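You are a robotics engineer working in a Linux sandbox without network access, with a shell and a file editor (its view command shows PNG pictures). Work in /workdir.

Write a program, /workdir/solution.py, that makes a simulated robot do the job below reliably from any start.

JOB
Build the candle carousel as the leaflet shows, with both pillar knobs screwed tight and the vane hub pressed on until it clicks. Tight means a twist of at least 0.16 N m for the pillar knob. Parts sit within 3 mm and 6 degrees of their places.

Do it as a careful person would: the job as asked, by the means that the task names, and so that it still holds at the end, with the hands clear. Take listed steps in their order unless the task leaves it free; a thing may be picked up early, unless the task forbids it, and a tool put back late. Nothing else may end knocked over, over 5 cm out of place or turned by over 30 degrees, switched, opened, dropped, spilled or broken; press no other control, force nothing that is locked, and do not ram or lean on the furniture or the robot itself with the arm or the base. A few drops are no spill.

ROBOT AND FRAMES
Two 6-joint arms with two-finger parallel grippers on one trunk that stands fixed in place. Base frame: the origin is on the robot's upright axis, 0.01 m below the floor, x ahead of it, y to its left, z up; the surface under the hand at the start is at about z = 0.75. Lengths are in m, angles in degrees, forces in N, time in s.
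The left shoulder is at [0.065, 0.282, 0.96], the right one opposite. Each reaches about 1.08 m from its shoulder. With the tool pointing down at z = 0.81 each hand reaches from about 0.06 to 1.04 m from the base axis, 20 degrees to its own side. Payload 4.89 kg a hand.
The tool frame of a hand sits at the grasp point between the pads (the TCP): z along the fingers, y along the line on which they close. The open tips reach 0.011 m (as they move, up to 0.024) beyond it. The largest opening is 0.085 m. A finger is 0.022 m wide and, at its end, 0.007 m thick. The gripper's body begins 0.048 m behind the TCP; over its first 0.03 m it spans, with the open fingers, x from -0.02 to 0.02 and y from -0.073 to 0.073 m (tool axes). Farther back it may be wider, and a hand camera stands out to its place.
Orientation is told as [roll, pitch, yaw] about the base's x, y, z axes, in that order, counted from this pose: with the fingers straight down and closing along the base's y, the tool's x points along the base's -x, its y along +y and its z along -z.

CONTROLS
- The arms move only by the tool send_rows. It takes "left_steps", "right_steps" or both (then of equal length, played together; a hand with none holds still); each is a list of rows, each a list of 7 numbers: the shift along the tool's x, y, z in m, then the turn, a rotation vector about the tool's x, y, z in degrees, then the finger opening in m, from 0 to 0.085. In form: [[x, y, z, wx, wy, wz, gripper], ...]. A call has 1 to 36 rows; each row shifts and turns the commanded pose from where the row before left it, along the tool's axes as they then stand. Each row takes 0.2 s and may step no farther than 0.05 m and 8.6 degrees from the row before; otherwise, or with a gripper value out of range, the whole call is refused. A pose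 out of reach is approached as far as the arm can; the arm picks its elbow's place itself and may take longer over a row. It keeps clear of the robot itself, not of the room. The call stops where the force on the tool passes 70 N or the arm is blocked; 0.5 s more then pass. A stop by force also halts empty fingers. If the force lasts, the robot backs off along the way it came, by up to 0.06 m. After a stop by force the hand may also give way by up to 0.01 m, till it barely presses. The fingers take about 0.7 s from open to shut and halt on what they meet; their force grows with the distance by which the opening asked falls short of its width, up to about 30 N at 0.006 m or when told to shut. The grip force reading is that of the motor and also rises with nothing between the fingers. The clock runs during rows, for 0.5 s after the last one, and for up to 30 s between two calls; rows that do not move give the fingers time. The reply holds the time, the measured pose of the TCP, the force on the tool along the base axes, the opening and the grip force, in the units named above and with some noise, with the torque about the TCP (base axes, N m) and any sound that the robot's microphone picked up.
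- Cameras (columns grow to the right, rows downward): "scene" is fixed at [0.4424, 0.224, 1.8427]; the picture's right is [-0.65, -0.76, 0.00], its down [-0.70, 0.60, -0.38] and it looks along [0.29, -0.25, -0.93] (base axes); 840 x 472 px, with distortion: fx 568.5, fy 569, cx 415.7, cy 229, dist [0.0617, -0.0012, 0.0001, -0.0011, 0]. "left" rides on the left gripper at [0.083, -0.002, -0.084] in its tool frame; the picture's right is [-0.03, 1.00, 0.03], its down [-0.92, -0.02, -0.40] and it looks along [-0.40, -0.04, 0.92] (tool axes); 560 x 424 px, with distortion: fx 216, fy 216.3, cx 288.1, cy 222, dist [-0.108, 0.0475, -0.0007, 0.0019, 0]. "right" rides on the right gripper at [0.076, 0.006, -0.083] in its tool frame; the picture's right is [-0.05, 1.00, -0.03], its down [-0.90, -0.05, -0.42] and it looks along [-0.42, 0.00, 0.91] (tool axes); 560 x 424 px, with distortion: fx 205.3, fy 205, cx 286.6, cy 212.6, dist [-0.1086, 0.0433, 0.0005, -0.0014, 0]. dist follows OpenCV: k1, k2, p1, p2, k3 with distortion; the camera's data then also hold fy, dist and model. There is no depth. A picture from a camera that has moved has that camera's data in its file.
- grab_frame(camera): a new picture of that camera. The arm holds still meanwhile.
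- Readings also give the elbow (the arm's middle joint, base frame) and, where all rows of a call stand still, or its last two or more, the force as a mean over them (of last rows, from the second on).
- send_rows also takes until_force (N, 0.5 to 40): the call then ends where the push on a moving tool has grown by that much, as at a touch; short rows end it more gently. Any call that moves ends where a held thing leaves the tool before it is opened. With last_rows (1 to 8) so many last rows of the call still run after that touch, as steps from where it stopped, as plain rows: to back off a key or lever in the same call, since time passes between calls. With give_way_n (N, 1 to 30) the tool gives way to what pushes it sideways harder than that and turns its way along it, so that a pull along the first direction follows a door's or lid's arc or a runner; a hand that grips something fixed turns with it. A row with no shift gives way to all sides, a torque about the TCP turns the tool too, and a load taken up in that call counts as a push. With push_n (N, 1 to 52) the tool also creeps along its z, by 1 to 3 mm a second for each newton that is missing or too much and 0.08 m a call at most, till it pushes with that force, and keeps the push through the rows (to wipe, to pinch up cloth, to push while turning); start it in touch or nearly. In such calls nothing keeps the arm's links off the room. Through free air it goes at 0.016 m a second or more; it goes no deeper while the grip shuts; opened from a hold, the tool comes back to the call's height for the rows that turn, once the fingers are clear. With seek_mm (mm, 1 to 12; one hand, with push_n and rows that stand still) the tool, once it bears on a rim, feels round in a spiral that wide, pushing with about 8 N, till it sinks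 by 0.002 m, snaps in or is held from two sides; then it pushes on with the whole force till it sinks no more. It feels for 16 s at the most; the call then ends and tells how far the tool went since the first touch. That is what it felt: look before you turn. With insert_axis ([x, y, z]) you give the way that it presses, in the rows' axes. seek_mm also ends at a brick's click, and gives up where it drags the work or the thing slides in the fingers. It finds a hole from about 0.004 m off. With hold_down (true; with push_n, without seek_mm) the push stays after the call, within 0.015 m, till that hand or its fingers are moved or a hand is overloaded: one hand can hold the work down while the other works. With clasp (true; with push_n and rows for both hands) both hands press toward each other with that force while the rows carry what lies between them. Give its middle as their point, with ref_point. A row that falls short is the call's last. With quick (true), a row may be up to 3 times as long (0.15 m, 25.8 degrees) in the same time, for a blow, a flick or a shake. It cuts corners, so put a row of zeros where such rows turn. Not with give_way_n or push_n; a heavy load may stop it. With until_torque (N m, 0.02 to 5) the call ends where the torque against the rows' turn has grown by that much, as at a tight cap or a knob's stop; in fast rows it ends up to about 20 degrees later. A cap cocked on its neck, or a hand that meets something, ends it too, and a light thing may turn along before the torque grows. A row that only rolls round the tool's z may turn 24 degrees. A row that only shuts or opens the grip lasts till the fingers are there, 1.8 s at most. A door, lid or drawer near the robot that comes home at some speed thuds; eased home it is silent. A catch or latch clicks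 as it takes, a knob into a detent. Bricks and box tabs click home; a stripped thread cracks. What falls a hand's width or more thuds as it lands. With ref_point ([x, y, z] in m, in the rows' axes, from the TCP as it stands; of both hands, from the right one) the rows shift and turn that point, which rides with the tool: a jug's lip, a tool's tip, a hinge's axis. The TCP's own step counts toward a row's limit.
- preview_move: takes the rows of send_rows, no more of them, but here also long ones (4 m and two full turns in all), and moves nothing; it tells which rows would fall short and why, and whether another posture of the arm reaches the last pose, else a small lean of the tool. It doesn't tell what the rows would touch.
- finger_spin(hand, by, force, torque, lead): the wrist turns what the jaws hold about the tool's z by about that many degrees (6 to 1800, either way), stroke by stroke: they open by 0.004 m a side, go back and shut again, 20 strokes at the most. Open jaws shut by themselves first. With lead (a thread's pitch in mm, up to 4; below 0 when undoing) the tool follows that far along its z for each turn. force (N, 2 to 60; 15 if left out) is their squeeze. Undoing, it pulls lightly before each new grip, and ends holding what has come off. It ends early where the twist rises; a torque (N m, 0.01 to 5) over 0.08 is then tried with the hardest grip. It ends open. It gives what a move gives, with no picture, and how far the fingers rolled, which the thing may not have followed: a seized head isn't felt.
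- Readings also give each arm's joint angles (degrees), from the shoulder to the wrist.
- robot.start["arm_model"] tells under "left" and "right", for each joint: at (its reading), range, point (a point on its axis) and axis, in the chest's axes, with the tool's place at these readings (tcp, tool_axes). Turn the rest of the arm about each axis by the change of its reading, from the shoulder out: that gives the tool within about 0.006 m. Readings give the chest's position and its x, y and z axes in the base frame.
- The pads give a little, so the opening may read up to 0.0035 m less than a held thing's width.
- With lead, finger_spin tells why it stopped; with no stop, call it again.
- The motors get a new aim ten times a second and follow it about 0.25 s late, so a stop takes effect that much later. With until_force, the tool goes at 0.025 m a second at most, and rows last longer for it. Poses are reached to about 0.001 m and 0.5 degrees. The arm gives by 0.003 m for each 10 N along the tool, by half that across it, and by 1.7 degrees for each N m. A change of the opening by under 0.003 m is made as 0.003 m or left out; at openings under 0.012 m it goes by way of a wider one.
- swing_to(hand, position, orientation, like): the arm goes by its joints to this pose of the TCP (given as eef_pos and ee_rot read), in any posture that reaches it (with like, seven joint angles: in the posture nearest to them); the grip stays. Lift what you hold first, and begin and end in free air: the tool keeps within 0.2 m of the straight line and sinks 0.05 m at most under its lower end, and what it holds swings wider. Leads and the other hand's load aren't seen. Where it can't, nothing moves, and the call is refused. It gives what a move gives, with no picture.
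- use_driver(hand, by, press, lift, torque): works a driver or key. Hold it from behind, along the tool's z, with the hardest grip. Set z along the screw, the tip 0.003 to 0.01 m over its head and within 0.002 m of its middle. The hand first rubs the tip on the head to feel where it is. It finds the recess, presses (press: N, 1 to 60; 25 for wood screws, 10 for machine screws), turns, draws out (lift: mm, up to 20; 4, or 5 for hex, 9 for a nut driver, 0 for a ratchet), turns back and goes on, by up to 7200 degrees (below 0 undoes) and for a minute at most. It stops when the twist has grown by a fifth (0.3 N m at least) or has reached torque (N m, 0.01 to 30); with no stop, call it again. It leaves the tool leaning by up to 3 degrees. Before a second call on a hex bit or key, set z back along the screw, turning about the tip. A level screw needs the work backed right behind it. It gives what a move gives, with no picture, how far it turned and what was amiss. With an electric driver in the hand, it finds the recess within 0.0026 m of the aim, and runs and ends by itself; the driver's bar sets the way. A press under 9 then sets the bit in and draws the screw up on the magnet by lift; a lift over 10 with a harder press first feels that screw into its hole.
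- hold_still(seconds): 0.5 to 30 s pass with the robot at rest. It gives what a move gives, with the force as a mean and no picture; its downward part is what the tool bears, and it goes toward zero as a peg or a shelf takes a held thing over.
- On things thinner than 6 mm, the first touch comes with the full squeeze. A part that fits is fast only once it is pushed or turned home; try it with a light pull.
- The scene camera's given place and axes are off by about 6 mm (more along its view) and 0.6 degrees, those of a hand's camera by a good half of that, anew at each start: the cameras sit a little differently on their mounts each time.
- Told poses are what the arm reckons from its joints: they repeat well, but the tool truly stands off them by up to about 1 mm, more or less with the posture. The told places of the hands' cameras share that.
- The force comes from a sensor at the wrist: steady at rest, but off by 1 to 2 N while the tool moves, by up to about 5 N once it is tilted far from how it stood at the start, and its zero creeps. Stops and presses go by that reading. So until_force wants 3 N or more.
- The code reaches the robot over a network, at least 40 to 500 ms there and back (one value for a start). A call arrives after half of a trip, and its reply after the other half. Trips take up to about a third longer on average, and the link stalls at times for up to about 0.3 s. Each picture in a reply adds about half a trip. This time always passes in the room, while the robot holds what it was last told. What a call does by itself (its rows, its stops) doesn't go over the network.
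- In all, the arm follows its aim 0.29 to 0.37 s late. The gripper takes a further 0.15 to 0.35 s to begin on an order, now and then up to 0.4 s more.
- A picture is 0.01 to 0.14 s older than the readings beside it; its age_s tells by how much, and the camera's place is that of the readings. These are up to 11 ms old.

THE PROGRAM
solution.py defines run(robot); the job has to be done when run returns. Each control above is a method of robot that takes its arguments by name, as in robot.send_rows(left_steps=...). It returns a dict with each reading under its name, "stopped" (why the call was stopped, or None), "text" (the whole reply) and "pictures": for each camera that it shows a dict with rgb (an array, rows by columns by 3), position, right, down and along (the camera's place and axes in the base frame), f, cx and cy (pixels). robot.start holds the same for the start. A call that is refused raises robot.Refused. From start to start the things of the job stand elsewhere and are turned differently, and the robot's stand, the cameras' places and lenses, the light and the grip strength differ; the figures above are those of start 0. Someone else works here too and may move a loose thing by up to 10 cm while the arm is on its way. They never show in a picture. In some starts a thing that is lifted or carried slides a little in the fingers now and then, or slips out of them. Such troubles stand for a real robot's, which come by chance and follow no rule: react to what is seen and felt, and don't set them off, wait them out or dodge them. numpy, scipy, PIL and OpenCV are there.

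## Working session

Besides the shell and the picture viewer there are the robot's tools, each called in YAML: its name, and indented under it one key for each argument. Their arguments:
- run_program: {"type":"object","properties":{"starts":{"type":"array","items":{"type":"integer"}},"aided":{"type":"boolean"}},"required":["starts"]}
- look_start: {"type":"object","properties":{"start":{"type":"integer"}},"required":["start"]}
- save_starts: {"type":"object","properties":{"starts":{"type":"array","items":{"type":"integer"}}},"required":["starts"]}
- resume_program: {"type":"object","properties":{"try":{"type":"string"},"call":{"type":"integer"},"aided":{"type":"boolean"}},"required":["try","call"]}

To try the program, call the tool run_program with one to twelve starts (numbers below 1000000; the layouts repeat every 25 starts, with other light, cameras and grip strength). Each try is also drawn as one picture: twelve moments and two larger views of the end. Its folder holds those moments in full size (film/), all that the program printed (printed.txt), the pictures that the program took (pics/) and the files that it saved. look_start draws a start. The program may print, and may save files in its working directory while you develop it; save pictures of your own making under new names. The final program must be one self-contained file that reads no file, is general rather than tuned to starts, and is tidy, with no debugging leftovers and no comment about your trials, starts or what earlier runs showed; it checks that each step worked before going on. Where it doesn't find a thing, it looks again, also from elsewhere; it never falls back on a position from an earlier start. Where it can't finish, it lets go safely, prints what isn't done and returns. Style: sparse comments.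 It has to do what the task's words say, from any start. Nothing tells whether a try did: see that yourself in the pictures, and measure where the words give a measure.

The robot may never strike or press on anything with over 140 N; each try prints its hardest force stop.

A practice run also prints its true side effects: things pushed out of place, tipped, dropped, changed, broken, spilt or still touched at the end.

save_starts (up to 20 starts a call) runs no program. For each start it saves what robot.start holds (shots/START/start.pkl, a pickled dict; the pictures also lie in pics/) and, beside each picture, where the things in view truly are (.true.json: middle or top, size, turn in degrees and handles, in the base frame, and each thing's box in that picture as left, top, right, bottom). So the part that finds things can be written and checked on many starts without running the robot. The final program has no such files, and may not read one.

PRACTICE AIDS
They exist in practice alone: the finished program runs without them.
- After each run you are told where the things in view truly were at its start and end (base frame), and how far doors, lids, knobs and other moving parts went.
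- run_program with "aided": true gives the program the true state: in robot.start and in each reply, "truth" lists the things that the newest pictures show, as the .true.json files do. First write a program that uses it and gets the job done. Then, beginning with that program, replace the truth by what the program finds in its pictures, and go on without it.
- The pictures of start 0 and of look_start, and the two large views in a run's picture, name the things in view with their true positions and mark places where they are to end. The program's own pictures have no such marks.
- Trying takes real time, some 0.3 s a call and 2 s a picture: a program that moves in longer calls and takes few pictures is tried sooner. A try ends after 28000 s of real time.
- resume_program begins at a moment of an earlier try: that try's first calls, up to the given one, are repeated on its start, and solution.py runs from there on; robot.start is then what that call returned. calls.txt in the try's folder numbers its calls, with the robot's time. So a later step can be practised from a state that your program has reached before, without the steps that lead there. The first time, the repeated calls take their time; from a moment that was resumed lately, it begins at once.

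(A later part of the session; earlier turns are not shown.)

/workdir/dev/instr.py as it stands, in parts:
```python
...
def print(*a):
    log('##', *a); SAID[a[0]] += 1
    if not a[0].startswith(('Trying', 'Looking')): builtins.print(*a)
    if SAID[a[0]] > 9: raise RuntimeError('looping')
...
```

```bash
cd /workdir && cat src/09_build.py
```

```text
# ---------------------------------------------------------------- building

Seats = collections.namedtuple("Seats", "bearer poses entry")
SEATS = {
    "tealight": Seats("base", [frame(cup * MM) for cup in CUPS], 6.5 * MM),
    "turntable": Seats("base", [frame(Z * 22 * MM)], 18 * MM),
    "tree": Seats("turntable", [frame(peg * MM) for peg in PEGS], 10.5 * MM),
    "snowman": Seats("turntable", [frame(peg * MM) for peg in PEGS], 10.5 * MM),
    "pillar": Seats("base", [frame((rod + Z * 22) * MM) for rod in RODS], 134 * MM),
    "crossbar": Seats("base", [frame(Z * 134 * MM)], 46 * MM),
    "knob": Seats("base", [frame((rod + Z * 151.8) * MM) for rod in RODS], 4.5 * MM),
    "hub": Seats("base", [frame(Z * 166 * MM)], 14 * MM),
    "vane": Seats("hub", [frame(polar(20, a, 14.7) * MM, Z * a) for a in np.arange(6) * 60 * DEG], 11.5 * MM),
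}
GUIDES = {"crossbar": ["turntable"], "knob": ["crossbar"], "hub": ["crossbar", "turntable"],
          "tree": ["turntable"], "snowman": ["turntable"], "vane": ["hub"]}
PLUGS, FASTENED = ("tealight", "turntable", "vane"), ("knob", "hub")
SLACK = {"tealight": 3.3 * MM, "knob": 2.0 * MM, "hub": 4.5 * MM}
PLAY = {"base": freedom(3, 0, 0, 2), "turntable": freedom(0, 0, 2.5, 8), "crossbar": freedom(0.3, 0, 0, 0.2),
        "hub": freedom(0.7, 0.3, 0.5, 8)}
SLIDES = {"knob": (0.7, 0.4, 3, 0.3, 0.7, 0.3), "tealight": (0.5, 0.4, 3, 0.5, 2, 0.5),
          "vane": (2, 0.4, 3, 0.4, 5, 0.8)}
IN_FINGERS = {kind: np.repeat([MM, DEG], 3) * SLIDES.get(kind, (1, 0.4, 3, 0.5, 3, 0.5)) for kind in SEATS}
FAR_SLIDE = np.repeat([MM, DEG], 3) * (3, 0.4, 3, 3, 6, 0.5)
Rotor = collections.namedtuple("Rotor", "period grip_height grip_width")
ROTORS = {"turntable": Rotor(120, 138 * MM, 5.6 * MM), "hub": Rotor(60, 29.5 * MM, 14 * MM)}
SPINDLE_TIP = Z * 158 * MM
KNOB_TORQUE, KNOB_LEAD, KNOB_TRAVEL = 0.21, 1.25, 7.5 * MM


class Builder(Worker):
    """Follows the leaflet."""

    def mounted(self, kind):
        return [t for t in self.scene.all(kind) if isinstance(t.parent, Thing)]

    def to_do(self):
        return [kind for kind in LEAFLET if len(self.mounted(kind)) < KIT[kind]]

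    def build(self):
        self.survey()
        tries, inspected = collections.Counter(), False
        while self.to_do() or not inspected:
            step = (self.to_do() or ["inspection"])[0]
            tries[step] += 1
            if tries[step] > 24 + 8 * KIT.get(step, 0):
                raise Unfinished(f"too many tries at the {step}")
            try:
                self.find_lost(self.free_seats)
                if not self.to_do():
                    inspected = self.inspect()
                elif self.base_is_handy(spare=-6 * MM * bool(self.mounted("tealight"))) or self.mounted("turntable"):
                    self.advance(step)
                else:
                    self.shift_base()
            except Trouble as trouble:
                print(f"Trying again: {trouble}.")

    def withdraw(self):
        """Puts down whatever is in hand and takes both arms clear."""
        failures = Trouble, Unfinished, self.robot.Refused
        if arm := self.holder():
            with contextlib.suppress(*failures):
                self.stage(arm.held)
        if arm := self.holder():
            with contextlib.suppress(*failures):
                arm.shift(Z * (self.scene.height - arm.held.place[2]), 4 * MM, until_force=3)
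                self.release(arm)
        for arm in self.arms * 2:
            with contextlib.suppress(*failures):
                self.travel(arm, arm.rest)

    def inspect(self):
        views = self.peer(self.the("hub").place, [], 2)
        self.locate(views, self.guides("vane"))
        for vane in self.mounted("vane"):
            self.check(vane, views)
        return True

    def base_is_handy(self, pose=None, spare=0.0):
        """Whether the main arm reaches the knobs and the hub with its fingers straight down."""
        pose = self.the("base").pose if pose is None else pose
        places = apply(pose, np.array([RODS[0] + Z * 205, RODS[1] + Z * 205, Z * 250]) * MM)
        outward = unit((pose[:3, 3] - self.main.root) * (1, 1, 0))
        return all(self.main.joints(tool_pose(place + outward * (spare + 0.008), heading(outward))) is not None
                   for place in places)

    def shift_base(self):
        """One step toward a base within reach: clears a part out of its way, or else carries it."""
        if arm := self.holder():
            return self.stage(arm.held)
        base = self.the("base")
        space = self.space(base, *self.mounted("tealight"))
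        for place, blockers in self.sites(base):
            goals = [pose for spin in sorted(spins(180, 15), key=lambda spin: -spin[0, 0])
                     if self.base_is_handy(pose := shifted(base.pose @ spin, place - base.place), 0.012)]
            move = goals and space.move(self.arms, base, base.pose, base.sunk, goals[:1], base.sunk, True)
            if move and blockers:
                self.reserved = np.vstack([base.shape.cloud + spot for spot in np.linspace(base.place, place, 4)])
                return self.stage(blockers[0])
            if move:
                self.pick(move)
                return self.set_down(move.arm, move.goal)
        raise Unfinished("the base can't be brought within reach")

    def sites(self, base):
        """Places for the base, the best first, each with the parts that lie in the way to it."""
        floor = Floor(self.table, np.zeros((0, 3)))
        spots = floor.spots[floor.room(ring(0.085, 0)) > 0]
        reach = {arm: norm(spots - arm.root[:2], axis=1) for arm in self.arms}
        ways = spots - base.place[:2]
        costs = 10 * norm(ways, axis=1) + 99 * (reach[self.main] > 0.86) + (reach[self.other(self.main)] > 0.86)
        blocked = {}
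        for thing in self.scene.things:
            if thing is not base:
                points = apply(thing.pose, thing.shape.cloud)[:, :2] - base.place[:2]
                points = points[thin(points, 8 * MM)]
                shares = np.clip(ways @ points.T / ((ways * ways).sum(1)[:, None] + 1e-9), 0, 1)
                distance = norm(points - shares[..., None] * ways[:, None], axis=2).min(1)
                blocked[thing] = distance < min(0.115, norm(points, axis=1).min() - MM)
                small = thing.kind in SEATS and thing.kind not in TALL
                costs += blocked[thing] * (0.7 if small else 99)
                costs += 0.7 * (thing.kind in SEATS) * ramp(cdist(ways, points).min(1), 0.15, 0.115) * ~blocked[thing]
        for k in np.argsort(costs)[:(costs < 99).sum()]:
            yield np.array([*spots[k], self.scene.height]), [t for t in blocked if blocked[t][k]]

    def free_seats(self, kind):
        if kind not in SEATS:
            return []
        bearer = self.the(SEATS[kind].bearer)
        taken = [t.local[:3, 3] for t in self.scene.things if t.parent is bearer]
        return [bearer.pose @ seat for seat in SEATS[kind].poses
                if all(norm(seat[:3, 3] - place) > 10 * MM for place in taken)]

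    def strays(self):
        """The loose parts that lie on the carousel."""
        return [t for t in self.scene.things if t.kind in SEATS and not t.parent
                and norm((t.middle - self.the("base").place)[:2]) < 0.11]

    def seat_under(self, thing):
        poses = [seat @ spin for seat in self.free_seats(thing.kind) for spin in symmetries(thing.kind)
                 if norm((seat[:3, 3] - thing.place)[:2]) < 8 * MM]
        return min(poses, key=lambda pose: gap(pose, thing.pose)[1], default=None)

    def mounting(self, thing, start, limit=math.inf):
        seats, rise = self.free_seats(thing.kind), SEATS[thing.kind].entry + HOVER
        return self.space(thing).move(self.arms, thing, start, thing.sunk, seats, rise, True, limit)

    def advance(self, kind):
        """One step toward the next part of this kind: picks one up, or sets the one in hand in place."""
        if arm := self.holder():
            wanted = arm.held.kind == kind
            if wanted and arm.grasp.final and arm.misses < 2:
                if put := self.delivery(arm, self.free_seats(kind), SEATS[kind].entry + HOVER):
                    return self.mount(arm, put[1])
            return self.stage(arm.held, onward=wanted)
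        for thing in self.strays():
            if (seat := self.seat_under(thing)) is not None:
                thing.sunk = max(thing.sunk, SEATS[thing.kind].entry + 12 * MM)
                if thing.kind == kind and kind not in FASTENED and not thing.rejected:
                    return self.take_over(thing, seat, self.peer(thing.middle, [], 2))
        loose = self.strays()[:1] or [t for t in self.scene.all(kind) if not t.parent]
        if loose[0].kind != kind:
            return self.stage(loose[0])
        loose.sort(key=lambda t: self.space(t).covers(t) + norm(t.place - self.the("base").place))
        best = None
        for thing in [t for t in loose if t.fumbles < 2]:
            best = self.turning(thing, thing.pose, best[0] - 1 if best else math.inf) or best
            if best and best[0] < 4.5:
                break
        if best and best[1]:
            return self.turn_rotor(self.the(SEATS[kind].bearer), best[1])
        if best:
            return self.pick(best[2])
        return self.stage(next((t for t in loose if self.space(t).grip(self.arms, t)), loose[0]), onward=True)

    def delivery(self, arm, goals, rise):
        """(cost, goal) for the thing in hand. If it has slid, it may have to be let go a little above."""
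        space, thing = self.space(arm.held), arm.held
        for short in (0, 2.5 * MM, 6 * MM)[:2 + (rise == HOVER)]:
            poses = [shifted(goal, Z * short) for goal in goals]
            if put := space.easiest(arm, thing.kind, arm.grasp, inverse(thing.local), poses, rise - short):
                return put[0], shifted(put[1], -Z * short)
        return None

    def turning(self, thing, start, limit=math.inf):
        """(cost, angle, move): the best way to mount a thing, after turning the rotor by that angle."""
        bearer, best = self.the(SEATS[thing.kind].bearer), None
        before = bearer.local
        for angle in sorted(range(-180, 180, 20), key=abs) if bearer.kind in ROTORS else [0]:
            bearer.local = before @ frame(turn=Z * angle * DEG)
            effort = bool(angle) + abs(angle) / 600
            if move := self.mounting(thing, start, limit - effort):
                limit = move.cost + effort
                best = limit, angle * DEG, move
        bearer.local = before
        return best

    def stage(self, thing, onward=False, depth=0):
        """Picks a thing up, or lays it down, on its way to a better spot on the table."""
        arm, space, options = self.holder(), self.space(thing), []
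        if thing.kind in TOPS:
            return self.set_down(arm, frame((*thing.place[:2], self.scene.height), Z * heading(thing.pose[:3, 0])))
        if not arm and not space.grip(self.arms, thing):
            return self.make_room(thing, depth)
        for rank, spot in self.spots(thing, space):
            limit = min([70] + [cost for cost, _ in options]) - 6 * rank
            if arm:
                move = self.delivery(arm, [spot], HOVER)
            else:
                above = [shifted(spot, Z * 5 * MM)]
                move = space.move(self.arms, thing, thing.pose, thing.sunk, above, HOVER, False, limit)
            if move:
                then = onward and self.turning(thing, spot, min(20, limit - move[0]))
                options.append((move[0] + (then[0] if then else onward * random.uniform(20, 22)) + 6 * rank, move))
        if not options:
            raise Unfinished(f"there is no way to lay the {thing.kind} down")
        move = cheapest(options)[1]
        return self.set_down(arm, move[1]) if arm else self.pick(move)

    def make_room(self, thing, depth):
        blockers, move = self.blockers(thing)
        parts = [t for t in blockers if t.kind != "rack"]
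        if parts and depth < 2:
            balls = move.arm.body(thing.pose @ move.take)
            self.reserved = np.vstack([ring(ball[3] * share, 0, ball[:3]) for ball in balls[20:] for share in (0.5, 1)])
            return self.stage(parts[0], depth=depth + 1)
        if not any(self.shift_rack(rack, thing, set(blockers) - {rack}) for rack in blockers if rack not in parts):
            raise Unfinished(f"there is no room to grip the {thing.kind}")
        return None

    def turn_rotor(self, rotor, angle):
        before, (_, height, width) = rotor.local, ROTORS[rotor.kind]
        place = apply(rotor.pose, Z * (height + tip_reach(width)))
        arm = self.main
        pose = tool_pose(place, heading(place - arm.root) - angle / 2)
        then = [turned(pose, Z * angle * k / 4, place) for k in range(5)]
        self.travel(arm, shifted(pose, Z * 0.03), then, width + 0.024)
        self.locate([self.look(arm)], [self.the("base"), rotor])
        place = apply(rotor.pose, Z * (height + tip_reach(width)))
        arm.move(shifted(pose, place - pose[:3, 3]), until_force=6)
        arm.set_grip(0)
        arm.move(turned(arm.aim, Z * angle, place))
        rotor.local = before @ frame(turn=Z * angle)
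        arm.set_grip(width + 0.024)
        arm.shift(Z * 0.03)
        self.locate([self.look(arm)], [self.the("base"), rotor])

    def watch(self, arm, point, then):
        """Sets the other hand's camera where it sees the held thing meet its seat from the side."""
        watcher, thing, space = self.other(arm), arm.held, self.space()
        balls = np.vstack([arm.body(pose) for pose in [arm.aim, *then]])
        low = shifted(arm.pose, -Z * 0.012)
        solids = [(t.shape, low @ t.local if t is thing else t.pose) for t in self.scene.things]
        solids.append((arm.hand(arm.opening).shape, low))
        chosen = np.argsort(norm(thing.shape.skin[:200], axis=1))[:90]
        skin = apply(low @ thing.local, thing.shape.skin[chosen] + 2 * MM * thing.shape.normals[chosen])
        seat = ring(6 * MM, (3 if thing.kind in PLUGS else -4) * MM, point)
        candidates = [(watcher.aim, point - apply(watcher.aim, watcher.lens[:3, 3]))]
        ahead = unit(candidates[0][1]) @ (watcher.aim @ watcher.lens)[:3, :3]
        candidates = candidates * int(ahead[2] > 0.85 and -0.4 < ahead[1] < -0.05)
        candidates += outlooks(watcher, point, (8, 18, 28, 40, 55), (0.17, 0.21, 0.26, 0.33))

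        def awkwardness(pose, sight):
            way = unit(sight)
            grazing = ramp(-way[2], 0.5, 0.25) * (thing.kind == "vane" and not self.mounted("vane"))
            tried = sum(norm(way - other) < 0.4 for other in self.tried_sights)
            return 6 * norm(sight) - 2 * min(0.8, abs(way @ low[:3, 1])) + watcher.effort(pose) + 3 * grazing + tried

        queue = sorted((awkwardness(*candidate), k, False) for k, candidate in enumerate(candidates))
        while queue:
            cost, k, rated = heapq.heappop(queue)
            pose, sight = candidates[k]
            if rated:
                if legs := [[]] if pose is watcher.aim else space.route(watcher, pose, 0, arm.body(arm.aim), WIDE):
                    self.drive(watcher, legs, WIDE)
                    self.tried_sights.append(unit(sight))
                    return [arm, watcher]
            elif apart(watcher, [pose], balls, 0.03) and space.room(watcher, pose, WIDE) > TRANSIT + 4 * MM:
                seen = [in_sight(point - sight, points, solids, balls[:ARM_BALLS]).mean() for points in (skin, seat)]
                heapq.heappush(queue, (cost + ramp(seen[0], 0.3, 0) + 1.5 * ramp(seen[1], 0.6, 0), k, True))
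        return [arm]

    def guides(self, kind):
        return [self.the(name) for name in ["base", *GUIDES.get(kind, [])]]

    def riders(self, rotor):
        return [t for t in self.scene.things if t.parent is rotor and rotor.kind in ROTORS]

    def play(self, part):
        return freedom(0, 0, 0.1, 8) if part.kind == "turntable" and self.mounted("crossbar") else PLAY[part.kind]

    def measure(self, views, guides, thing=None, reaches=COARSE):
        """Fits the guiding parts and the thing over them together, so that the cameras' errors cancel."""
        parts = [(t, t.local, np.eye(4), self.play(t)) for t in guides]
        if thing and thing.parent in self.arms:
            pad = thing.parent.pads()
            parts.append((thing, pad, inverse(pad) @ thing.local, IN_FINGERS[thing.kind]))
        elif thing:
            parts.append((thing, thing.local, np.eye(4), freedom(1, 1, 3, 3)))
        tolds, sigmas = [view.told for view in views], np.array([part[3] for part in parts])

        def update(x):
            changes = np.zeros(sigmas.shape)
            changes[sigmas > 0] = x[3 * len(views):]
            for view, told, shift in zip(views, tolds, x[:3 * len(views)].reshape(-1, 3)):
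                view.told = shifted(told, shift)
            for (part, before, after, _), change in zip(parts, changes):
                part.local = before @ frame(change[:3], change[3:]) @ after

        shown = dict.fromkeys(t for part in parts for t in [part[0], *self.riders(part[0])])
        focus = thing and apply(thing.pose, np.array([Z * 0] + RODS * (thing.kind == "crossbar")) * MM)
        solve(list(itertools.product(shown, views)), update, [0.7 * MM] * 3 * len(views) + [*sigmas[sigmas > 0]],
              self.scene.things, reaches, focus)
        return [agreement(part[0], views, self.scene.things) for part in parts]

    def locate(self, views, guides, thing=None):
        """Measures the guiding parts, searching farther for any that doesn't fit, and then a held thing."""
        things, befores = self.scene.things, [part.local for part in guides]
        scores = self.measure(views, guides)
        for part, before, score in zip(guides, befores, scores):
            if score < 0.55 and part.kind != "crossbar":
                period = ROTORS[part.kind].period if part.kind in ROTORS else 20
                axes, trials = part.pose, [(-score - 0.06, part.local)]
                for part.local in [before @ spin for spin in spins(period, period / 8)]:
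                    fit = refine(part, views, self.play(part), things, axes, reaches=(8, 6, 4, 2))
                    trials.append((-fit, part.local))
                part.local = cheapest(trials)[1]
        for rotor in [part for part in guides if self.riders(part)]:
            trials, fitted = [], rotor.local
            for angle in range(0, 360, ROTORS[rotor.kind].period):
                rotor.local = fitted @ frame(turn=Z * angle * DEG)
                fit = sum(rating(rider, views, things) for rider in self.riders(rotor))
                trials.append((0.25 * bool(angle) - fit, rotor.local))
            rotor.local = cheapest(trials)[1]
        if thing:
            self.find_in_fingers(views, thing)
        if thing or min(scores) < 0.55:
            scores = self.measure(views, guides, thing, FINE)
        if scores[0] < 0.3 and not guides[0].alarms:
            guides[0].lost = True
            raise Trouble("the base has been moved")

    def find_in_fingers(self, views, thing):
        """Tries the ways in which a held thing may have slid. The farther, the better it has to fit."""
        arm, usual, trials = thing.parent, IN_FINGERS[thing.kind], []
        arm.settle()
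        pad = arm.pads()
        origins = inverse(pad) @ thing.local, inverse(arm.hold @ pad)

        def fit(origin, x=0, z=0, turn=0, play=usual, reaches=FINE):
            thing.local = pad @ frame((x * MM, 0, z * MM), Y * turn * DEG) @ origin
            score = refine(thing, views, play, self.scene.things, arm.pose @ pad, reaches=reaches)
            slips = [inverse(pad) @ thing.local @ inverse(other) for other in origins]
            slip = min(norm([*slip[:3, 3], *turn_of(slip)] / usual) + 0.5 * k for k, slip in enumerate(slips))
            if play is usual or score > 0.55 and arm.pinches(thing):
                trials.append((0.08 * math.log(1 + slip / 2.5) - score, thing.local))

        fit(origins[1])
        fit(origins[0], reaches=COARSE)
        for slide in itertools.product([0], (0, 3, 6), (0, -4, 4)):
            fit(origins[0], *slide)
        for slide in itertools.product((0, -6, 6, -12, 12), (0, 8, 16, 24, -8), (0, -10, 10, -24, 24, -44, 44)):
            if cheapest(trials)[0] > -0.55:
                fit(origins[0], *slide, FAR_SLIDE, COARSE)
        thing.local = cheapest(trials)[1]

    def mount(self, arm, goal):
        thing, kind = arm.held, arm.held.kind
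        bearer, entry, guides = self.the(SEATS[kind].bearer), SEATS[kind].entry, self.guides(kind)
        seat, pose = inverse(bearer.pose) @ goal, goal @ inverse(thing.local)
        hover, then = shifted(pose, Z * (entry + HOVER)), [pose, backed(pose)]
        aside = pose[:3, 1] * math.copysign(0.035, pose[:3, 1] @ (arm.root - pose[:3, 3]))
        then += {"crossbar": [shifted(hover, aside)], "knob": [pose @ spin for spin in spins(360, 30)]}.get(kind, [])
        self.shunned.append(pose)
        arm.misses, arm.clicks = arm.misses + 1, 0
        self.travel(arm, hover, then)
        cameras = self.watch(arm, goal[:3, 3] + Z * entry, then)

        def target():
            return bearer.pose @ seat

        def spindle():
            return shifted(target(), (apply(guides[1].pose, SPINDLE_TIP) - target()[:3, 3]) * (1, 1, 0))

        try:
            self.locate([self.look(camera) for camera in cameras], guides, thing)
            if kind == "crossbar":
                self.engage(cameras, guides, spindle, entry, 30 * MM, aside)
                turntable, entry = guides.pop(), 22.5 * MM
                turntable.local = frame(turntable.local[:3, 3], Z * heading(turntable.local[:3, 0]))
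            self.engage(cameras, guides, target, entry)
        except Trouble:
            if arm.held:
                arm.shift(Z * max(0, hover[2, 3] - arm.aim[2, 3]), 0.006)
            raise
        if kind == "hub":
            self.press_home(arm)
        if kind == "knob":
            self.tighten(arm)
        self.release(arm)
        self.take_over(thing, target(), [self.look(camera) for camera in cameras])

    def take_over(self, thing, seat, views):
        """Counts a thing on a seat as part of the carousel, if these views bear that out."""
        thing.pose = seat @ {"vane": DROOP, "knob": frame(-Z * KNOB_TRAVEL)}.get(thing.kind, np.eye(4))
        thing.attach(self.the(SEATS[thing.kind].bearer))
        if thing.kind == "hub":
            self.locate(views, self.guides("hub") + [thing])
        else:
            self.check(thing, views)
        self.start_afresh()
        for view in views:
            self.audit(view)

    def check(self, thing, views):
        """Sees whether a mounted thing sits in its place, at last from more sides. If not, it is loose again."""
        seat, guides = thing.local, self.guides(thing.kind)
        shift, tilt = {"tealight": (3, 6), "knob": (4.5, 20)}.get(thing.kind, (3, 10))
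        for effort in range(3):
            thing.local = seat
            with contextlib.suppress(Trouble):
                views = self.peer(thing.middle, views, 2 * (effort == 2))
            if effort:
                self.locate(views, guides)
            score = self.measure(views, guides, thing)[-1]
            off = inverse(seat) @ thing.local
            if score > (0.3 if effort else 0.5) and norm(off[:3, 3]) < shift * MM and lean(off) < tilt * DEG:
                thing.local = seat @ frame(turn=turn_of(off) * (thing.kind in PLAY))
                return
        thing.attach(None)
        thing.sunk, thing.lost, thing.rejected = SEATS[thing.kind].entry + 12 * MM, score < 0.5, True
        raise Trouble(f"the {thing.kind} does not sit right")

    def engage(self, cameras, guides, target, entry, end=0.0, aside=0):
        """Lines the held thing up over its seat and lowers it by touch until it is `end` above it."""
        arm = cameras[0]
        thing = arm.held
        slack = SLACK.get(thing.kind, 2.3 * MM)

        def over(height, offset):
            if thing.kind == "knob" and norm(thing.local[:2, 3]) > 2.5 * MM:
                arm.misses = 2
                raise Trouble("the knob is too far off the wrist's axis to be spun")
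            pose = shifted(target(), Z * height + offset) @ inverse(thing.local)
            if arm.joints(pose) is not None and gap(pose, arm.aim)[1] < 10 * DEG:
                arm.move(pose, 4 * MM, until_force=6)
            if np.greater(gap(pose, arm.aim), (3 * MM, 5 * DEG)).any():
                arm.misses -= 0.6
                raise Trouble(f"the {thing.kind} could not be lined up")
            arm.trim(thing.local[:3, 3], [*(target()[:3, 3] + offset)[:2], thing.place[2]])

        def left():
            return thing.place[2] - target()[2, 3] - end

        for attempt in range(4):
            over(entry + 5 * MM, aside)
            self.locate([self.look(camera) for camera in cameras], guides, thing)
            over(entry + 3 * MM, polar(1.2 * MM * (attempt > 1), attempt * math.pi + arm.misses * 1.6))
            arm.shift(-Z * min(left() + 2.5 * MM * (not end), 0.024), 1.5 * MM, until_force=4.5)
            stalls = int(left() > entry - end - 1.5 * MM)
            while left() > (slack if stalls else 1.2 * MM) and stalls < 3:
                before = left()
                if stalls != 1:
                    far = left() > 0.02
                    arm.shift(-Z * (left() - 0.01 if far else left() + 2.5 * MM), (4 if far else 1.5) * MM,
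                              until_force=7, give_way_n=2)
                elif SEATS[thing.kind].bearer == "base" and not end and (attempt or left() < entry - 4 * MM):
                    arm.seek()
                elif left() > entry - end - 1.5 * MM:
                    break
                stalls = stalls + 1 if before - left() < 1.5 * MM else 0
            if left() < slack:
                return
            arm.shift(Z * (entry - end + 5 * MM - left()), 0.006)
        raise Trouble(f"the {thing.kind} does not go in")

    def press_home(self, arm):
        light = arm.force[2]
        for _ in range(18):
            if not arm.clicks and arm.force[2] - light < 52:
                arm.shift(-Z * 2 * MM)
        arm.move(seated := arm.pose)
        if not arm.clicks:
            if arm.shift(Z * 0.03, 2 * MM, until_force=5):
                raise Trouble("the hub did not click")
            arm.move(seated, 2 * MM)

    def tighten(self, arm):
        knob = arm.held
        for turn in range(7):
            arm.spin(by=1800, force=15, torque=KNOB_TORQUE, lead=KNOB_LEAD)
            if "torque asked" in (arm.stopped or "") and turn:
                return
            if "on nothing" in (arm.stopped or ""):
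                break
        self.release(arm)
        knob.lost = True
        raise Trouble("the knob did not come tight")


def run(robot):
    builder = Builder(robot)
    try:
        builder.build()
        print("The carousel is built.")
    except (Trouble, Unfinished, robot.Refused) as reason:
        print(f"Stopped, as {reason}. Not done: {', '.join(builder.to_do()) or 'the last look at the vanes'}.")
    builder.withdraw()
```

View /workdir/runs/063_start405/film.png

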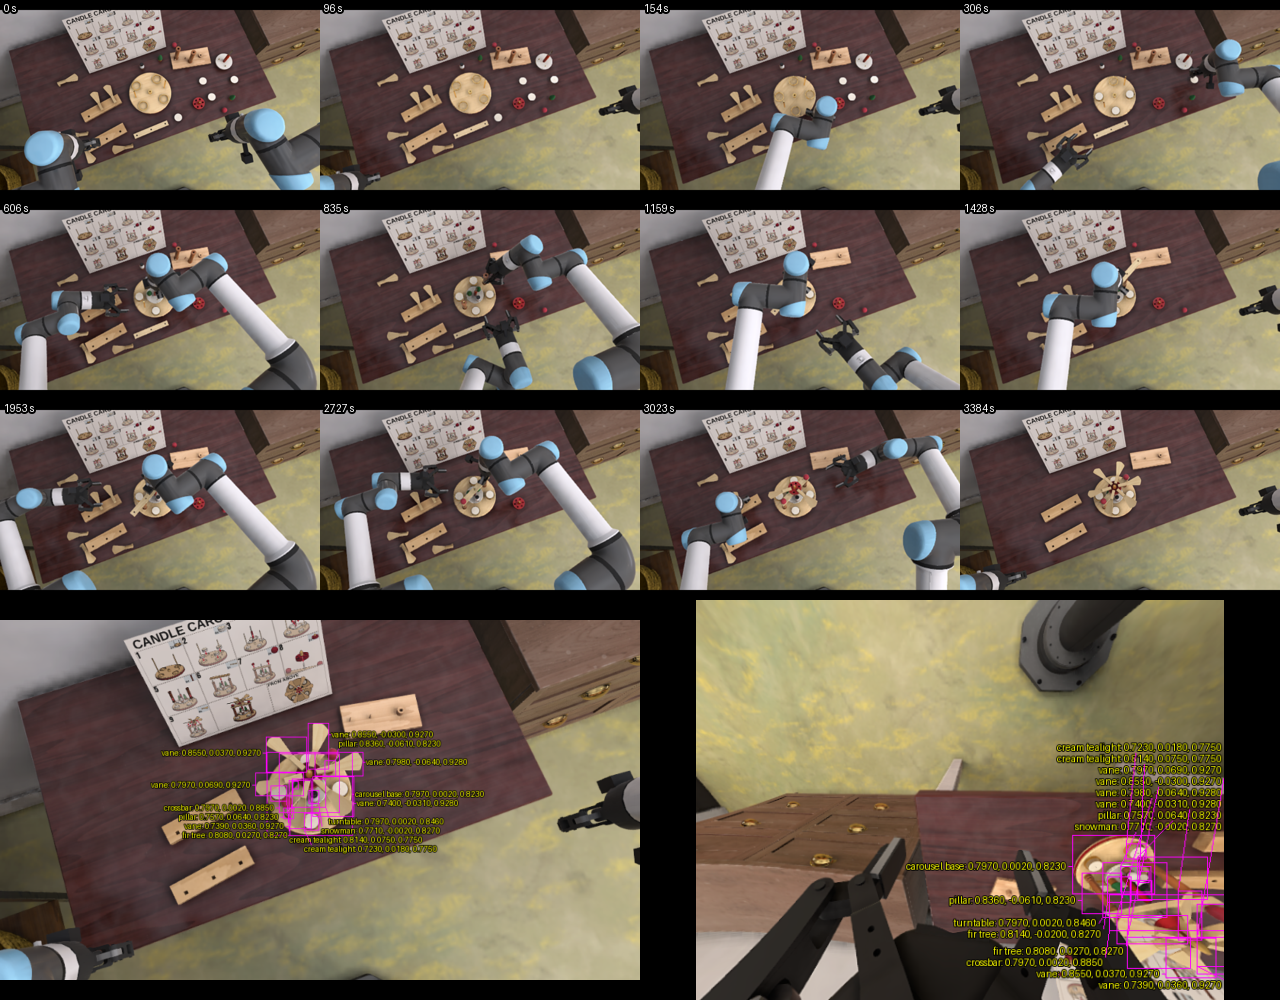

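```bash
cd /workdir && sed -n 1,3p runs/063_start405/calls.txt | cut -c1-300; awk '{print}' runs/063_start405/calls.txt | cut -c1-170 | sed -n 470,560p; ls runs/063_start405/pics | wc -l; ls runs/063_start405/pics | sed -n 200,260p | tr '\n' ' '
```

```text
1 0.2 s grab_frame
2 0.8 s grab_frame
3 3.5 s send_rows
470 882.0 s grab_frame
471 883.3 s send_rows
472 886.0 s send_rows
473 886.4 s grab_frame
474 887.7 s send_rows
475 889.5 s send_rows
476 890.6 s send_rows
477 891.8 s send_rows
478 893.0 s send_rows
479 895.0 s send_rows
480 896.8 s send_rows
481 898.3 s send_rows
482 901.8 s send_rows
483 904.0 s send_rows
484 906.2 s send_rows
485 908.5 s send_rows
486 913.7 s send_rows
487 914.1 s grab_frame
488 914.6 s grab_frame
489 927.4 s send_rows
490 928.5 s send_rows
491 928.9 s grab_frame
492 929.4 s grab_frame
493 943.5 s send_rows
494 944.7 s send_rows
495 945.8 s send_rows
496 946.9 s send_rows
497 949.3 s send_rows
498 950.5 s send_rows
499 953.2 s send_rows
500 954.3 s send_rows
501 955.5 s send_rows
502 956.7 s send_rows
503 957.0 s grab_frame
504 957.5 s grab_frame
505 971.8 s send_rows
506 972.9 s send_rows
507 975.0 s send_rows
508 976.1 s send_rows
509 978.9 s send_rows
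510 980.0 s send_rows
511 981.1 s send_rows
512 982.3 s send_rows
513 982.6 s grab_frame
514 983.1 s grab_frame
515 996.9 s send_rows
516 998.1 s send_rows
517 999.3 s send_rows
518 1000.4 s send_rows
519 1002.5 s send_rows
520 1003.6 s send_rows
521 1006.5 s send_rows
522 1007.7 s send_rows
523 1008.9 s send_rows
524 1010.1 s send_rows
525 1010.4 s grab_frame
526 1010.9 s grab_frame
527 1023.5 s send_rows
528 1024.7 s send_rows
529 1027.0 s send_rows
530 1028.3 s send_rows
531 1029.7 s send_rows
532 1034.9 s send_rows
533 1040.2 s send_rows
534 1043.7 s send_rows
535 1044.1 s grab_frame
536 1044.6 s grab_frame
537 1058.1 s send_rows
538 1058.4 s grab_frame
539 1058.9 s grab_frame
540 1072.6 s send_rows
541 1073.7 s send_rows
542 1074.8 s send_rows
543 1076.0 s send_rows
544 1078.3 s send_rows
545 1080.1 s send_rows
546 1082.0 s send_rows
547 1083.3 s send_rows
548 1086.0 s send_rows
549 1087.2 s send_rows
550 1088.3 s send_rows
551 1089.5 s send_rows
552 1089.9 s grab_frame
553 1090.5 s grab_frame
554 1104.0 s send_rows
555 1105.1 s send_rows
556 1106.2 s send_rows
557 1107.4 s send_rows
558 1109.7 s send_rows
559 1111.5 s send_rows
560 1113.2 s send_rows
662
1305_left.png 1308_left.json 1308_left.png 1311_left.json 1311_left.png 1322_left.json 1322_left.png 1323_right.json 1323_right.png 1328_left.json 1328_left.png 1329_right.json 1329_right.png 1337_left.json 1337_left.png 1338_right.json 1338_right.png 1342_left.json 1342_left.png 1345_left.json 1345_left.png 1356_left.json 1356_left.png 1357_right.json 1357_right.png 1362_left.json 1362_left.png 1363_right.json 1363_right.png 1369_left.json 1369_left.png 1370_right.json 1370_right.png 1374_left.json 1374_left.png 1377_left.json 1377_left.png 1390_left.json 1390_left.png 1391_right.json 1391_right.png 1394_left.json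 1394_left.png 1395_right.json 1395_right.png 1400_left.json 1400_left.png 1401_right.json 1401_right.png 1404_left.json 1404_left.png 1407_left.json 1407_left.png 1419_left.json 1419_left.png 1420_right.json 1420_right.png 1422_left.json 1422_left.png 1423_right.json 1423_right.png 
```

```bash
cd /workdir && cat dev/mk.sh; cat dev/lib.py | head -80; cat tmp/t2.py | head -60; cat dev/lg.sh
```

```text
#!/bin/sh
cd /workdir; cat src/*.py dev/instr.py > solution.py; python3 -c "import ast;ast.parse(open('solution.py').read())"
import os; os.environ['OPENBLAS_NUM_THREADS']='1'
import glob,pickle,sys,time,json; sys.path.insert(0,'/workdir/dev')
for f in sorted(glob.glob('/workdir/src/*.py')): exec(compile(open(f).read(),f,'exec'))
np.set_printoptions(precision=4,suppress=True,linewidth=200)
hand_shape=lambda g,l:Hand(g,l).shape
class Mnt:
    def __init__(s,fix=None): s.fix=np.eye(4) if fix is None else fix
def pview(f,mounts):
    c=pickle.load(open(f,'rb')); T=frame(c['tool'][0]); T[:3,:3]=c['tool'][1]
    v=View(c,mounts[c['hand']]); v.blockers=[(hand_shape(c['g'],inverse(T)@v.told),T)]; v.name=f.split('/')[-1]; v.hand=c['hand']; v.tool=T; return v
def asdict(v):
    P=v.pose; return dict(rgb=v.rgb,position=P[:3,3],right=P[:3,0],down=P[:3,1],along=P[:3,2],f=v.focal[0],fy=v.focal[1],cx=v.centre[0],cy=v.centre[1],dist=v.dist)
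def overlay(v,things,others=(),size=420,pad=12,found=False,box=None):
    uv=np.vstack([v.project(apply(t.pose,t.shape.points)) for t in things]); lo,hi=np.maximum(uv.min(0)-pad,0),np.minimum(uv.max(0)+pad,v.size)
    if box is not None: lo,hi=np.array(box[:2]),np.array(box[2:])
    k=size/max((hi-lo).max(),10); c=(lo+hi)/2; M=np.array([[k,0,size/2-k*c[0]],[0,k,size/2-k*c[1]]])
    im=cv2.warpAffine(v.rgb,M,(size,size),flags=cv2.INTER_CUBIC)[:,:,::-1].copy()
    for t in things:
        o=Outline(t,v,others)
        if len(o.points)<4: continue
        for p in o.pixels()@M[:,:2].T+M[:,2]: cv2.circle(im,(int(p[0]*16),int(p[1]*16)),10,(255,255,0),-1,cv2.LINE_AA,4)
    cv2.putText(im,getattr(v,'name',''),(2,12),0,.4,(0,255,0)); return im
def grid(ims,cols,out='/workdir/tmp/a.png'):
    ims=list(ims)
    while len(ims)%cols: ims.append(ims[0]*0)
    cv2.imwrite(out,np.vstack([np.hstack(ims[i:i+cols]) for i in range(0,len(ims),cols)]))
from ortho import truth
import re
NAMES={'carousel base':'base','fir tree':'tree','cream tealight':'tealight'}
def survey(n):
    M={h:Mnt() for h in('right','left')}; V=[]
    for i,c in enumerate(pickle.load(open(f'/workdir/data/s{n}.pkl','rb'))):
        v=View(c,M[c['hand']]); v.blockers=[(hand_shape(c['g'],inverse(c['tool'])@v.told),c['tool'])]; v.name=f'{n}:{i}'; v.tool=c['tool']; V.append(v)
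    return M,V
SV=sorted(int(re.findall(r'\d+',f)[-1]) for f in glob.glob('/workdir/data/s*.pkl'))
def eul(p): return Rotation.from_matrix(p[:3,:3]).as_euler('xyz',degrees=True).round(1)
def world(n):
    M,V=survey(n); w=pickle.load(open(f'/workdir/data/w{n}.pkl','rb')); S=Scene(); S.height=w['z']; S.things=[Thing(k,p) for k,p in w['things']]
    for h in M: M[h].fix=w['fix'][h]; balance(M[h],[v for v in V if v.mount is M[h]],S.height)
    return M,V,S
_s=open('/workdir/dev/instr.py').read(); exec(_s[_s.index('TN = '):_s.index('def overlay')]); exec(_s[_s.index('def dump'):_s.index('def wrap_')])
exec(_s[_s.index('def overlay'):_s.index('def dump')].replace('def overlay','def ovl'))
def saved(run,*ns,cls=None):
    raw=[pickle.load(open(f'/workdir/runs/{run}/v/{n}.pkl','rb')) for n in ns]; B=load(raw[-1][2],None,cls); V=[]
    for pic,side,_ in raw:
        pic['rgb']=cv2.imdecode(pic['rgb'],1); a=B.arms[side=='left']; a.picture=lambda:pic; v=B.look(a); v.raw=pic; V.append(v); del a.picture
    return B,V
def ck(run,n,cls=None): return load(pickle.load(open(f'/workdir/runs/{run}/ck/{n}.pkl','rb')),None,cls)
def show(a,p): return f'{(p[:3,3]*1e3).round()} {eul(p@DOWN).round()} q{(a.joints(p,False)/DEG).round()}'
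def from_pics(run,upto=999):
    """Survey views of a clean run; tool poses are the survey's goals."""
    fs=sorted(f for f in glob.glob(f'/workdir/runs/{run}/pics/*.json') if 2<int(f.split('/')[-1].split('_')[0])<=upto)
    B=ck('049_start146',sorted(int(f[:-4]) for f in os.listdir('/workdir/runs/049_start146/ck') if f[0].isdigit())[0]); V=[]; seen=set()
    B.scene=Scene()
    for a in B.arms: a.fix=np.eye(4); a.pose=a.aim=a.rest; a.opening=WIDE
    for f in fs:
        pic=json.load(open(f)); pic['rgb']=cv2.imread(f[:-4]+'png')[:,:,::-1].copy(); a=B.arms['left' in f]
        told=View(pic,a).told
        if a not in seen:
            seen.add(a); x,y,yaw,tilt=SURVEY[0]; a.bracket=inverse(tool_pose(np.array([x,y,1.0])*a.mirror))@told; a.hands={}
        a.pose=told@inverse(a.bracket); B.other(a).pose=B.other(a).rest
        a.picture=lambda:pic; v=B.look(a); v.name=f.split('/')[-1][:-5]; v.raw=dict(pic,n=v.name); V.append(v); del a.picture
    return B,V
exec(open('/workdir/dev/lib.py').read())
np.set_printoptions(precision=1)
run='057_start301'
if not os.path.exists('/workdir/tmp/b301.pkl'):
    B,V=from_pics(run,60); B.scene.survey(V[:16]); pickle.dump(dump(B),open('/workdir/tmp/b301.pkl','wb'))
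B=load(pickle.load(open('/workdir/tmp/b301.pkl','rb')),None); S=B.scene
base=B.the('base'); base.pose=frame((.865,-.137,S.height),Z*109*DEG)
for kind in ('tealight','turntable','pillar','crossbar'):
    for t,p in zip(S.all(kind),SEATS[kind].poses): t.parent,t.local=base,p
a,o=B.arms; k=B.the('knob'); g=grasps('knob',a)[0]; a.opening=.0248; o.opening=WIDE
k.parent,k.local=a,inverse(g.hold); a.held,a.grasp,a.hold=k,g,g.hold
ims=[]
for ns in ((541,542),(544,545)):
    P=[]
    for arm,n in zip(B.arms,ns):
        f=f'/workdir/runs/{run}/pics/{n}_{arm.side}'; pic=json.load(open(f+'.json')); pic['rgb']=cv2.imread(f+'.png')[:,:,::-1].copy(); arm.pose=View(pic,arm).told@inverse(arm.bracket); P.append(dict(pic,n=n))
    V=[]
    for arm,pic in zip(B.arms,P): arm.picture=lambda:pic; v=B.look(arm); v.raw=pic; V.append(v)
    B.locate(V,B.guides('knob'),k); L=k.local
    print(ns,'local',k.local[:3,3]/MM,'tilt',turn_of(k.local@g.hold)/DEG,[round(agreement(k,[v],S.things),2) for v in V],[len(Outline(k,v,S.things).points) for v in V], a.pose[:3,3]/MM, eul(a.pose@DOWN))
    ims+=[ovl(v,[k],S.things,k) for v in V]
    k.local=inverse(g.hold); print('  nominal',k.local[:3,3]/MM,[round(agreement(k,[v],S.things),2) for v in V]); k.local=L
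grid(ims,4)
#!/bin/sh
# lg.sh run from to
awk -v a=${2:-0} -v b=${3:-99999} '$1+0>=a && $1+0<=b || $1+0==0' /workdir/runs/$1/log.txt | grep -v -e '-- ck' | sed -E "s/ +/ /g; s/\[ /[/g; s/ \]/]/g; s/stopped in row ([0-9]+) \([a-z]+ hand\): the force on the tool changed.*/STOP\1/; s/'until_force': /uf/; s/\{'push_n[^}]*\}/SEEK/; s/\{'hand[^}]*\}//; s/; the commanded pose.*//; s/, 'give_way_n': / gw/; s/-0\.( |\])/0\1/g; s/([0-9])\.( |\])/\1\2/g; s/tilt 0.0\/0//g; s/err\[[^]]*[0-9]{2}[^]]*\]( tilt [0-9.\/]*)?//g; s/([ [-])0\./\1./g; s/^([0-9]+) [0-9]+s/\1/; s/r\[0 0 (-?\.[0-4]|0)\]//g; s/ +/ /g"
```

```bash
cd /workdir && python3 - <<'E'
import cv2,numpy as np,glob,json
run='runs/063_start405/pics'
fs=sorted(glob.glob(run+'/*.png'),key=lambda f:int(f.split('/')[-1].split('_')[0]))
sel=[f for f in fs if 470<=int(f.split('/')[-1].split('_')[0])<=1130]
print([f.split('/')[-1][:-4] for f in sel])
ims=[]
for f in sel[:9]:
    im=cv2.imread(f); cv2.putText(im,f.split('/')[-1],(5,15),0,.5,(0,255,0)); ims.append(im)
cv2.imwrite('tmp/a.png',np.vstack([np.hstack(ims[i:i+3]) for i in (0,3,6)]))
E
```

```text
['470_right', '473_right', '486_right', '487_left', '489_right', '490_left', '500_right', '501_left', '504_left', '507_left', '517_left', '521_left', '524_left', '538_left', '539_right', '543_left', '544_right', '555_left', '556_right', '566_left', '567_right', '578_left', '579_right', '589_left', '590_right', '592_left', '593_right', '607_left', '608_right', '618_left', '619_right', '629_left', '630_right', '644_left', '647_left', '650_left', '657_left', '658_right', '661_left', '662_right', '674_left', '675_right', '686_left', '687_right', '696_left', '697_right', '706_left', '707_right', '711_left', '712_right', '722_left', '723_right', '734_left', '735_right', '742_left', '743_right',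 '756_left', '761_right', '764_right', '776_right', '777_left', '782_right', '783_left', '793_right', '794_left', '805_right', '806_left', '815_right', '816_left', '828_right', '829_left', '832_right', '833_left', '841_right', '842_left', '851_right', '852_left', '864_right', '865_left', '878_right', '881_right', '884_right', '894_right', '895_left', '901_right', '902_left', '913_right', '914_left', '922_right', '923_left', '934_right', '935_left', '948_right', '949_left', '953_right', '954_left', '965_right', '966_left', '977_right', '978_left', '987_right', '988_left', '1001_right', '1004_right', '1007_right', '1021_right', '1022_left', '1024_right', '1025_left', '1039_right', '1040_left', '1051_right', '1052_left', '1058_right', '1059_left', '1069_right', '1070_left', '1075_right', '1076_left', '1085_right', '1086_left', '1091_right', '1092_left', '1099_right', '1100_left', '1113_right', '1116_right', '1119_right', '1129_right']
```

View /workdir/tmp/a.png

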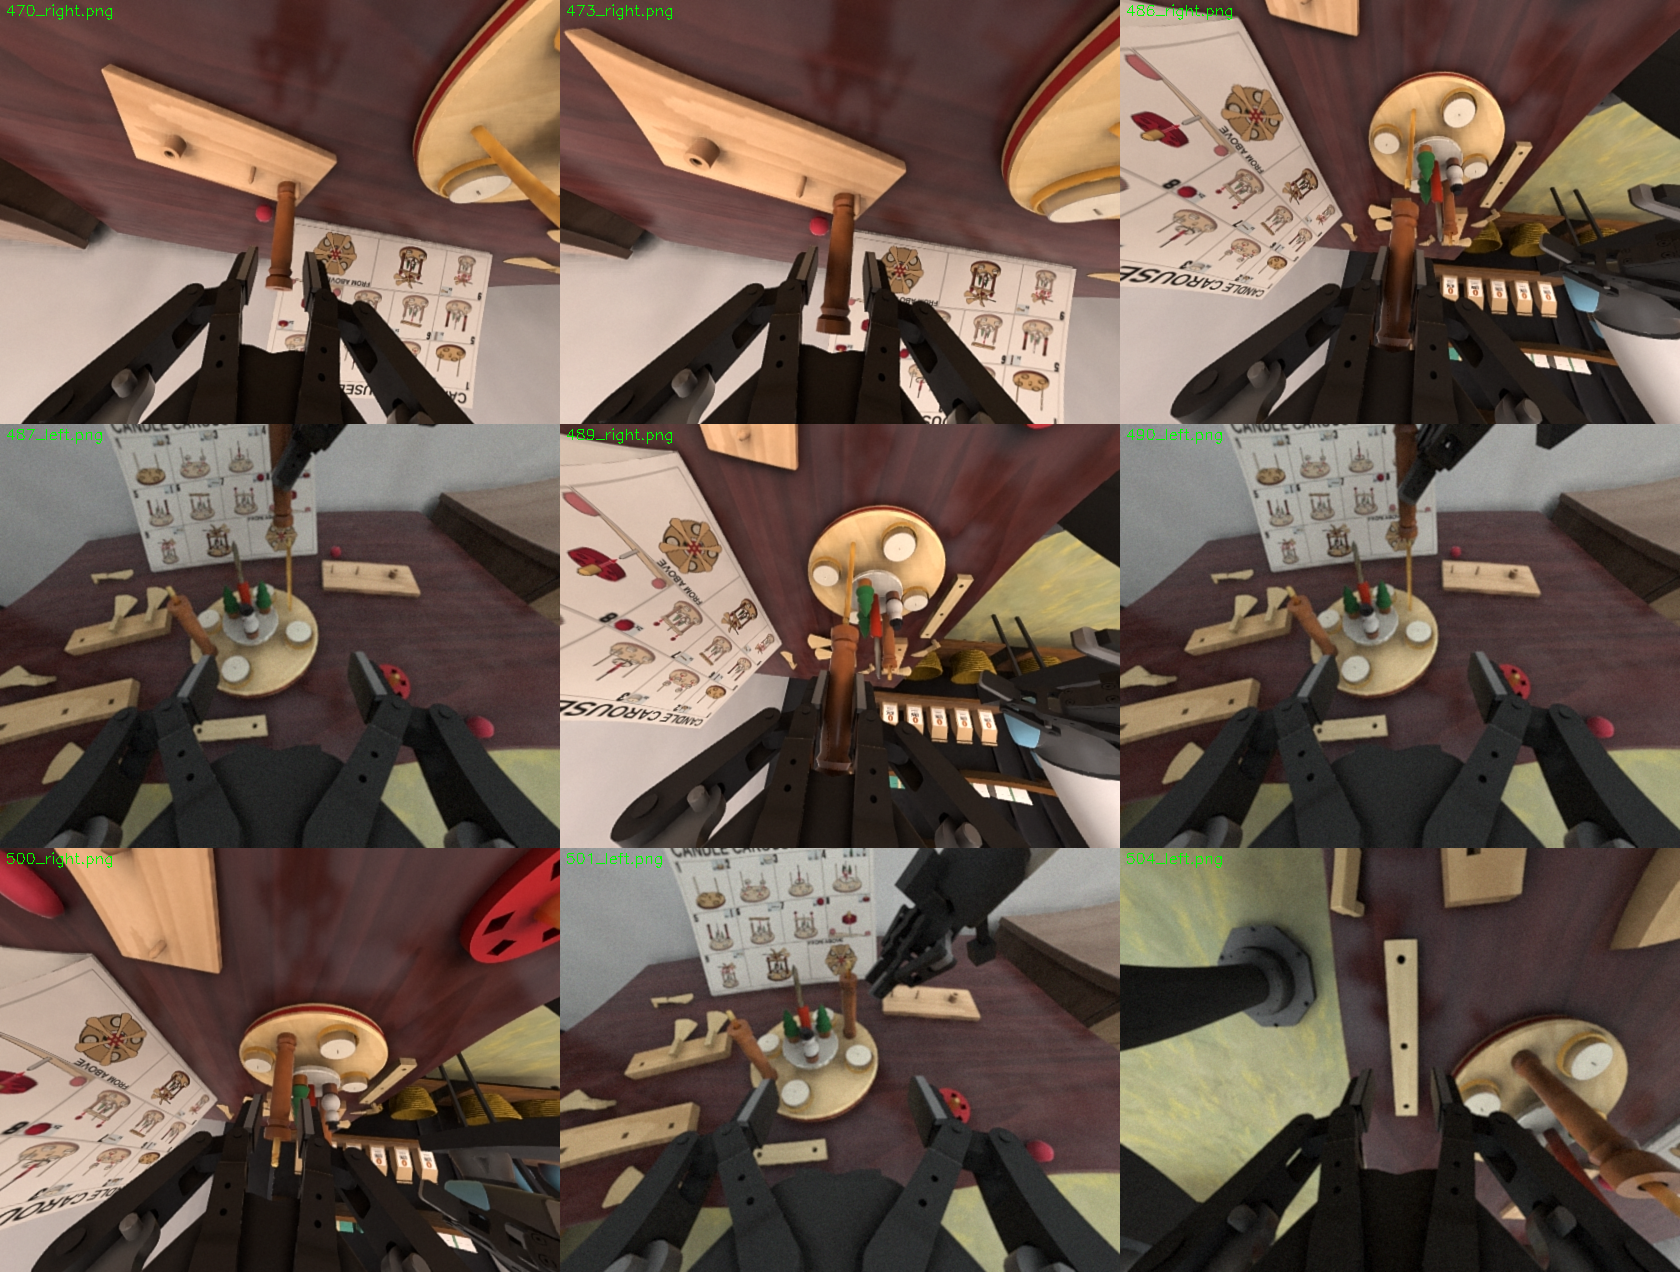

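```bash
cd /workdir && cat > dev/pp.py <<'E'
import cv2,numpy as np,glob,sys
run=glob.glob('/workdir/runs/'+sys.argv[1])[0]+'/pics'
ims=[]
for n in sys.argv[2:]:
    f=glob.glob(f'{run}/{int(n):03d}_*.png')[0]
    im=cv2.imread(f); cv2.putText(im,f.split('/')[-1],(5,15),0,.5,(0,255,0)); ims.append(im)
while len(ims)%3: ims.append(ims[0]*0)
cv2.imwrite('/workdir/tmp/a.png',np.vstack([np.hstack(ims[i:i+3]) for i in range(0,len(ims),3)]))
E
python3 dev/pp.py 063_start405 517 521 524 538 539 543 544 555 556
```

```text
(no output)
```

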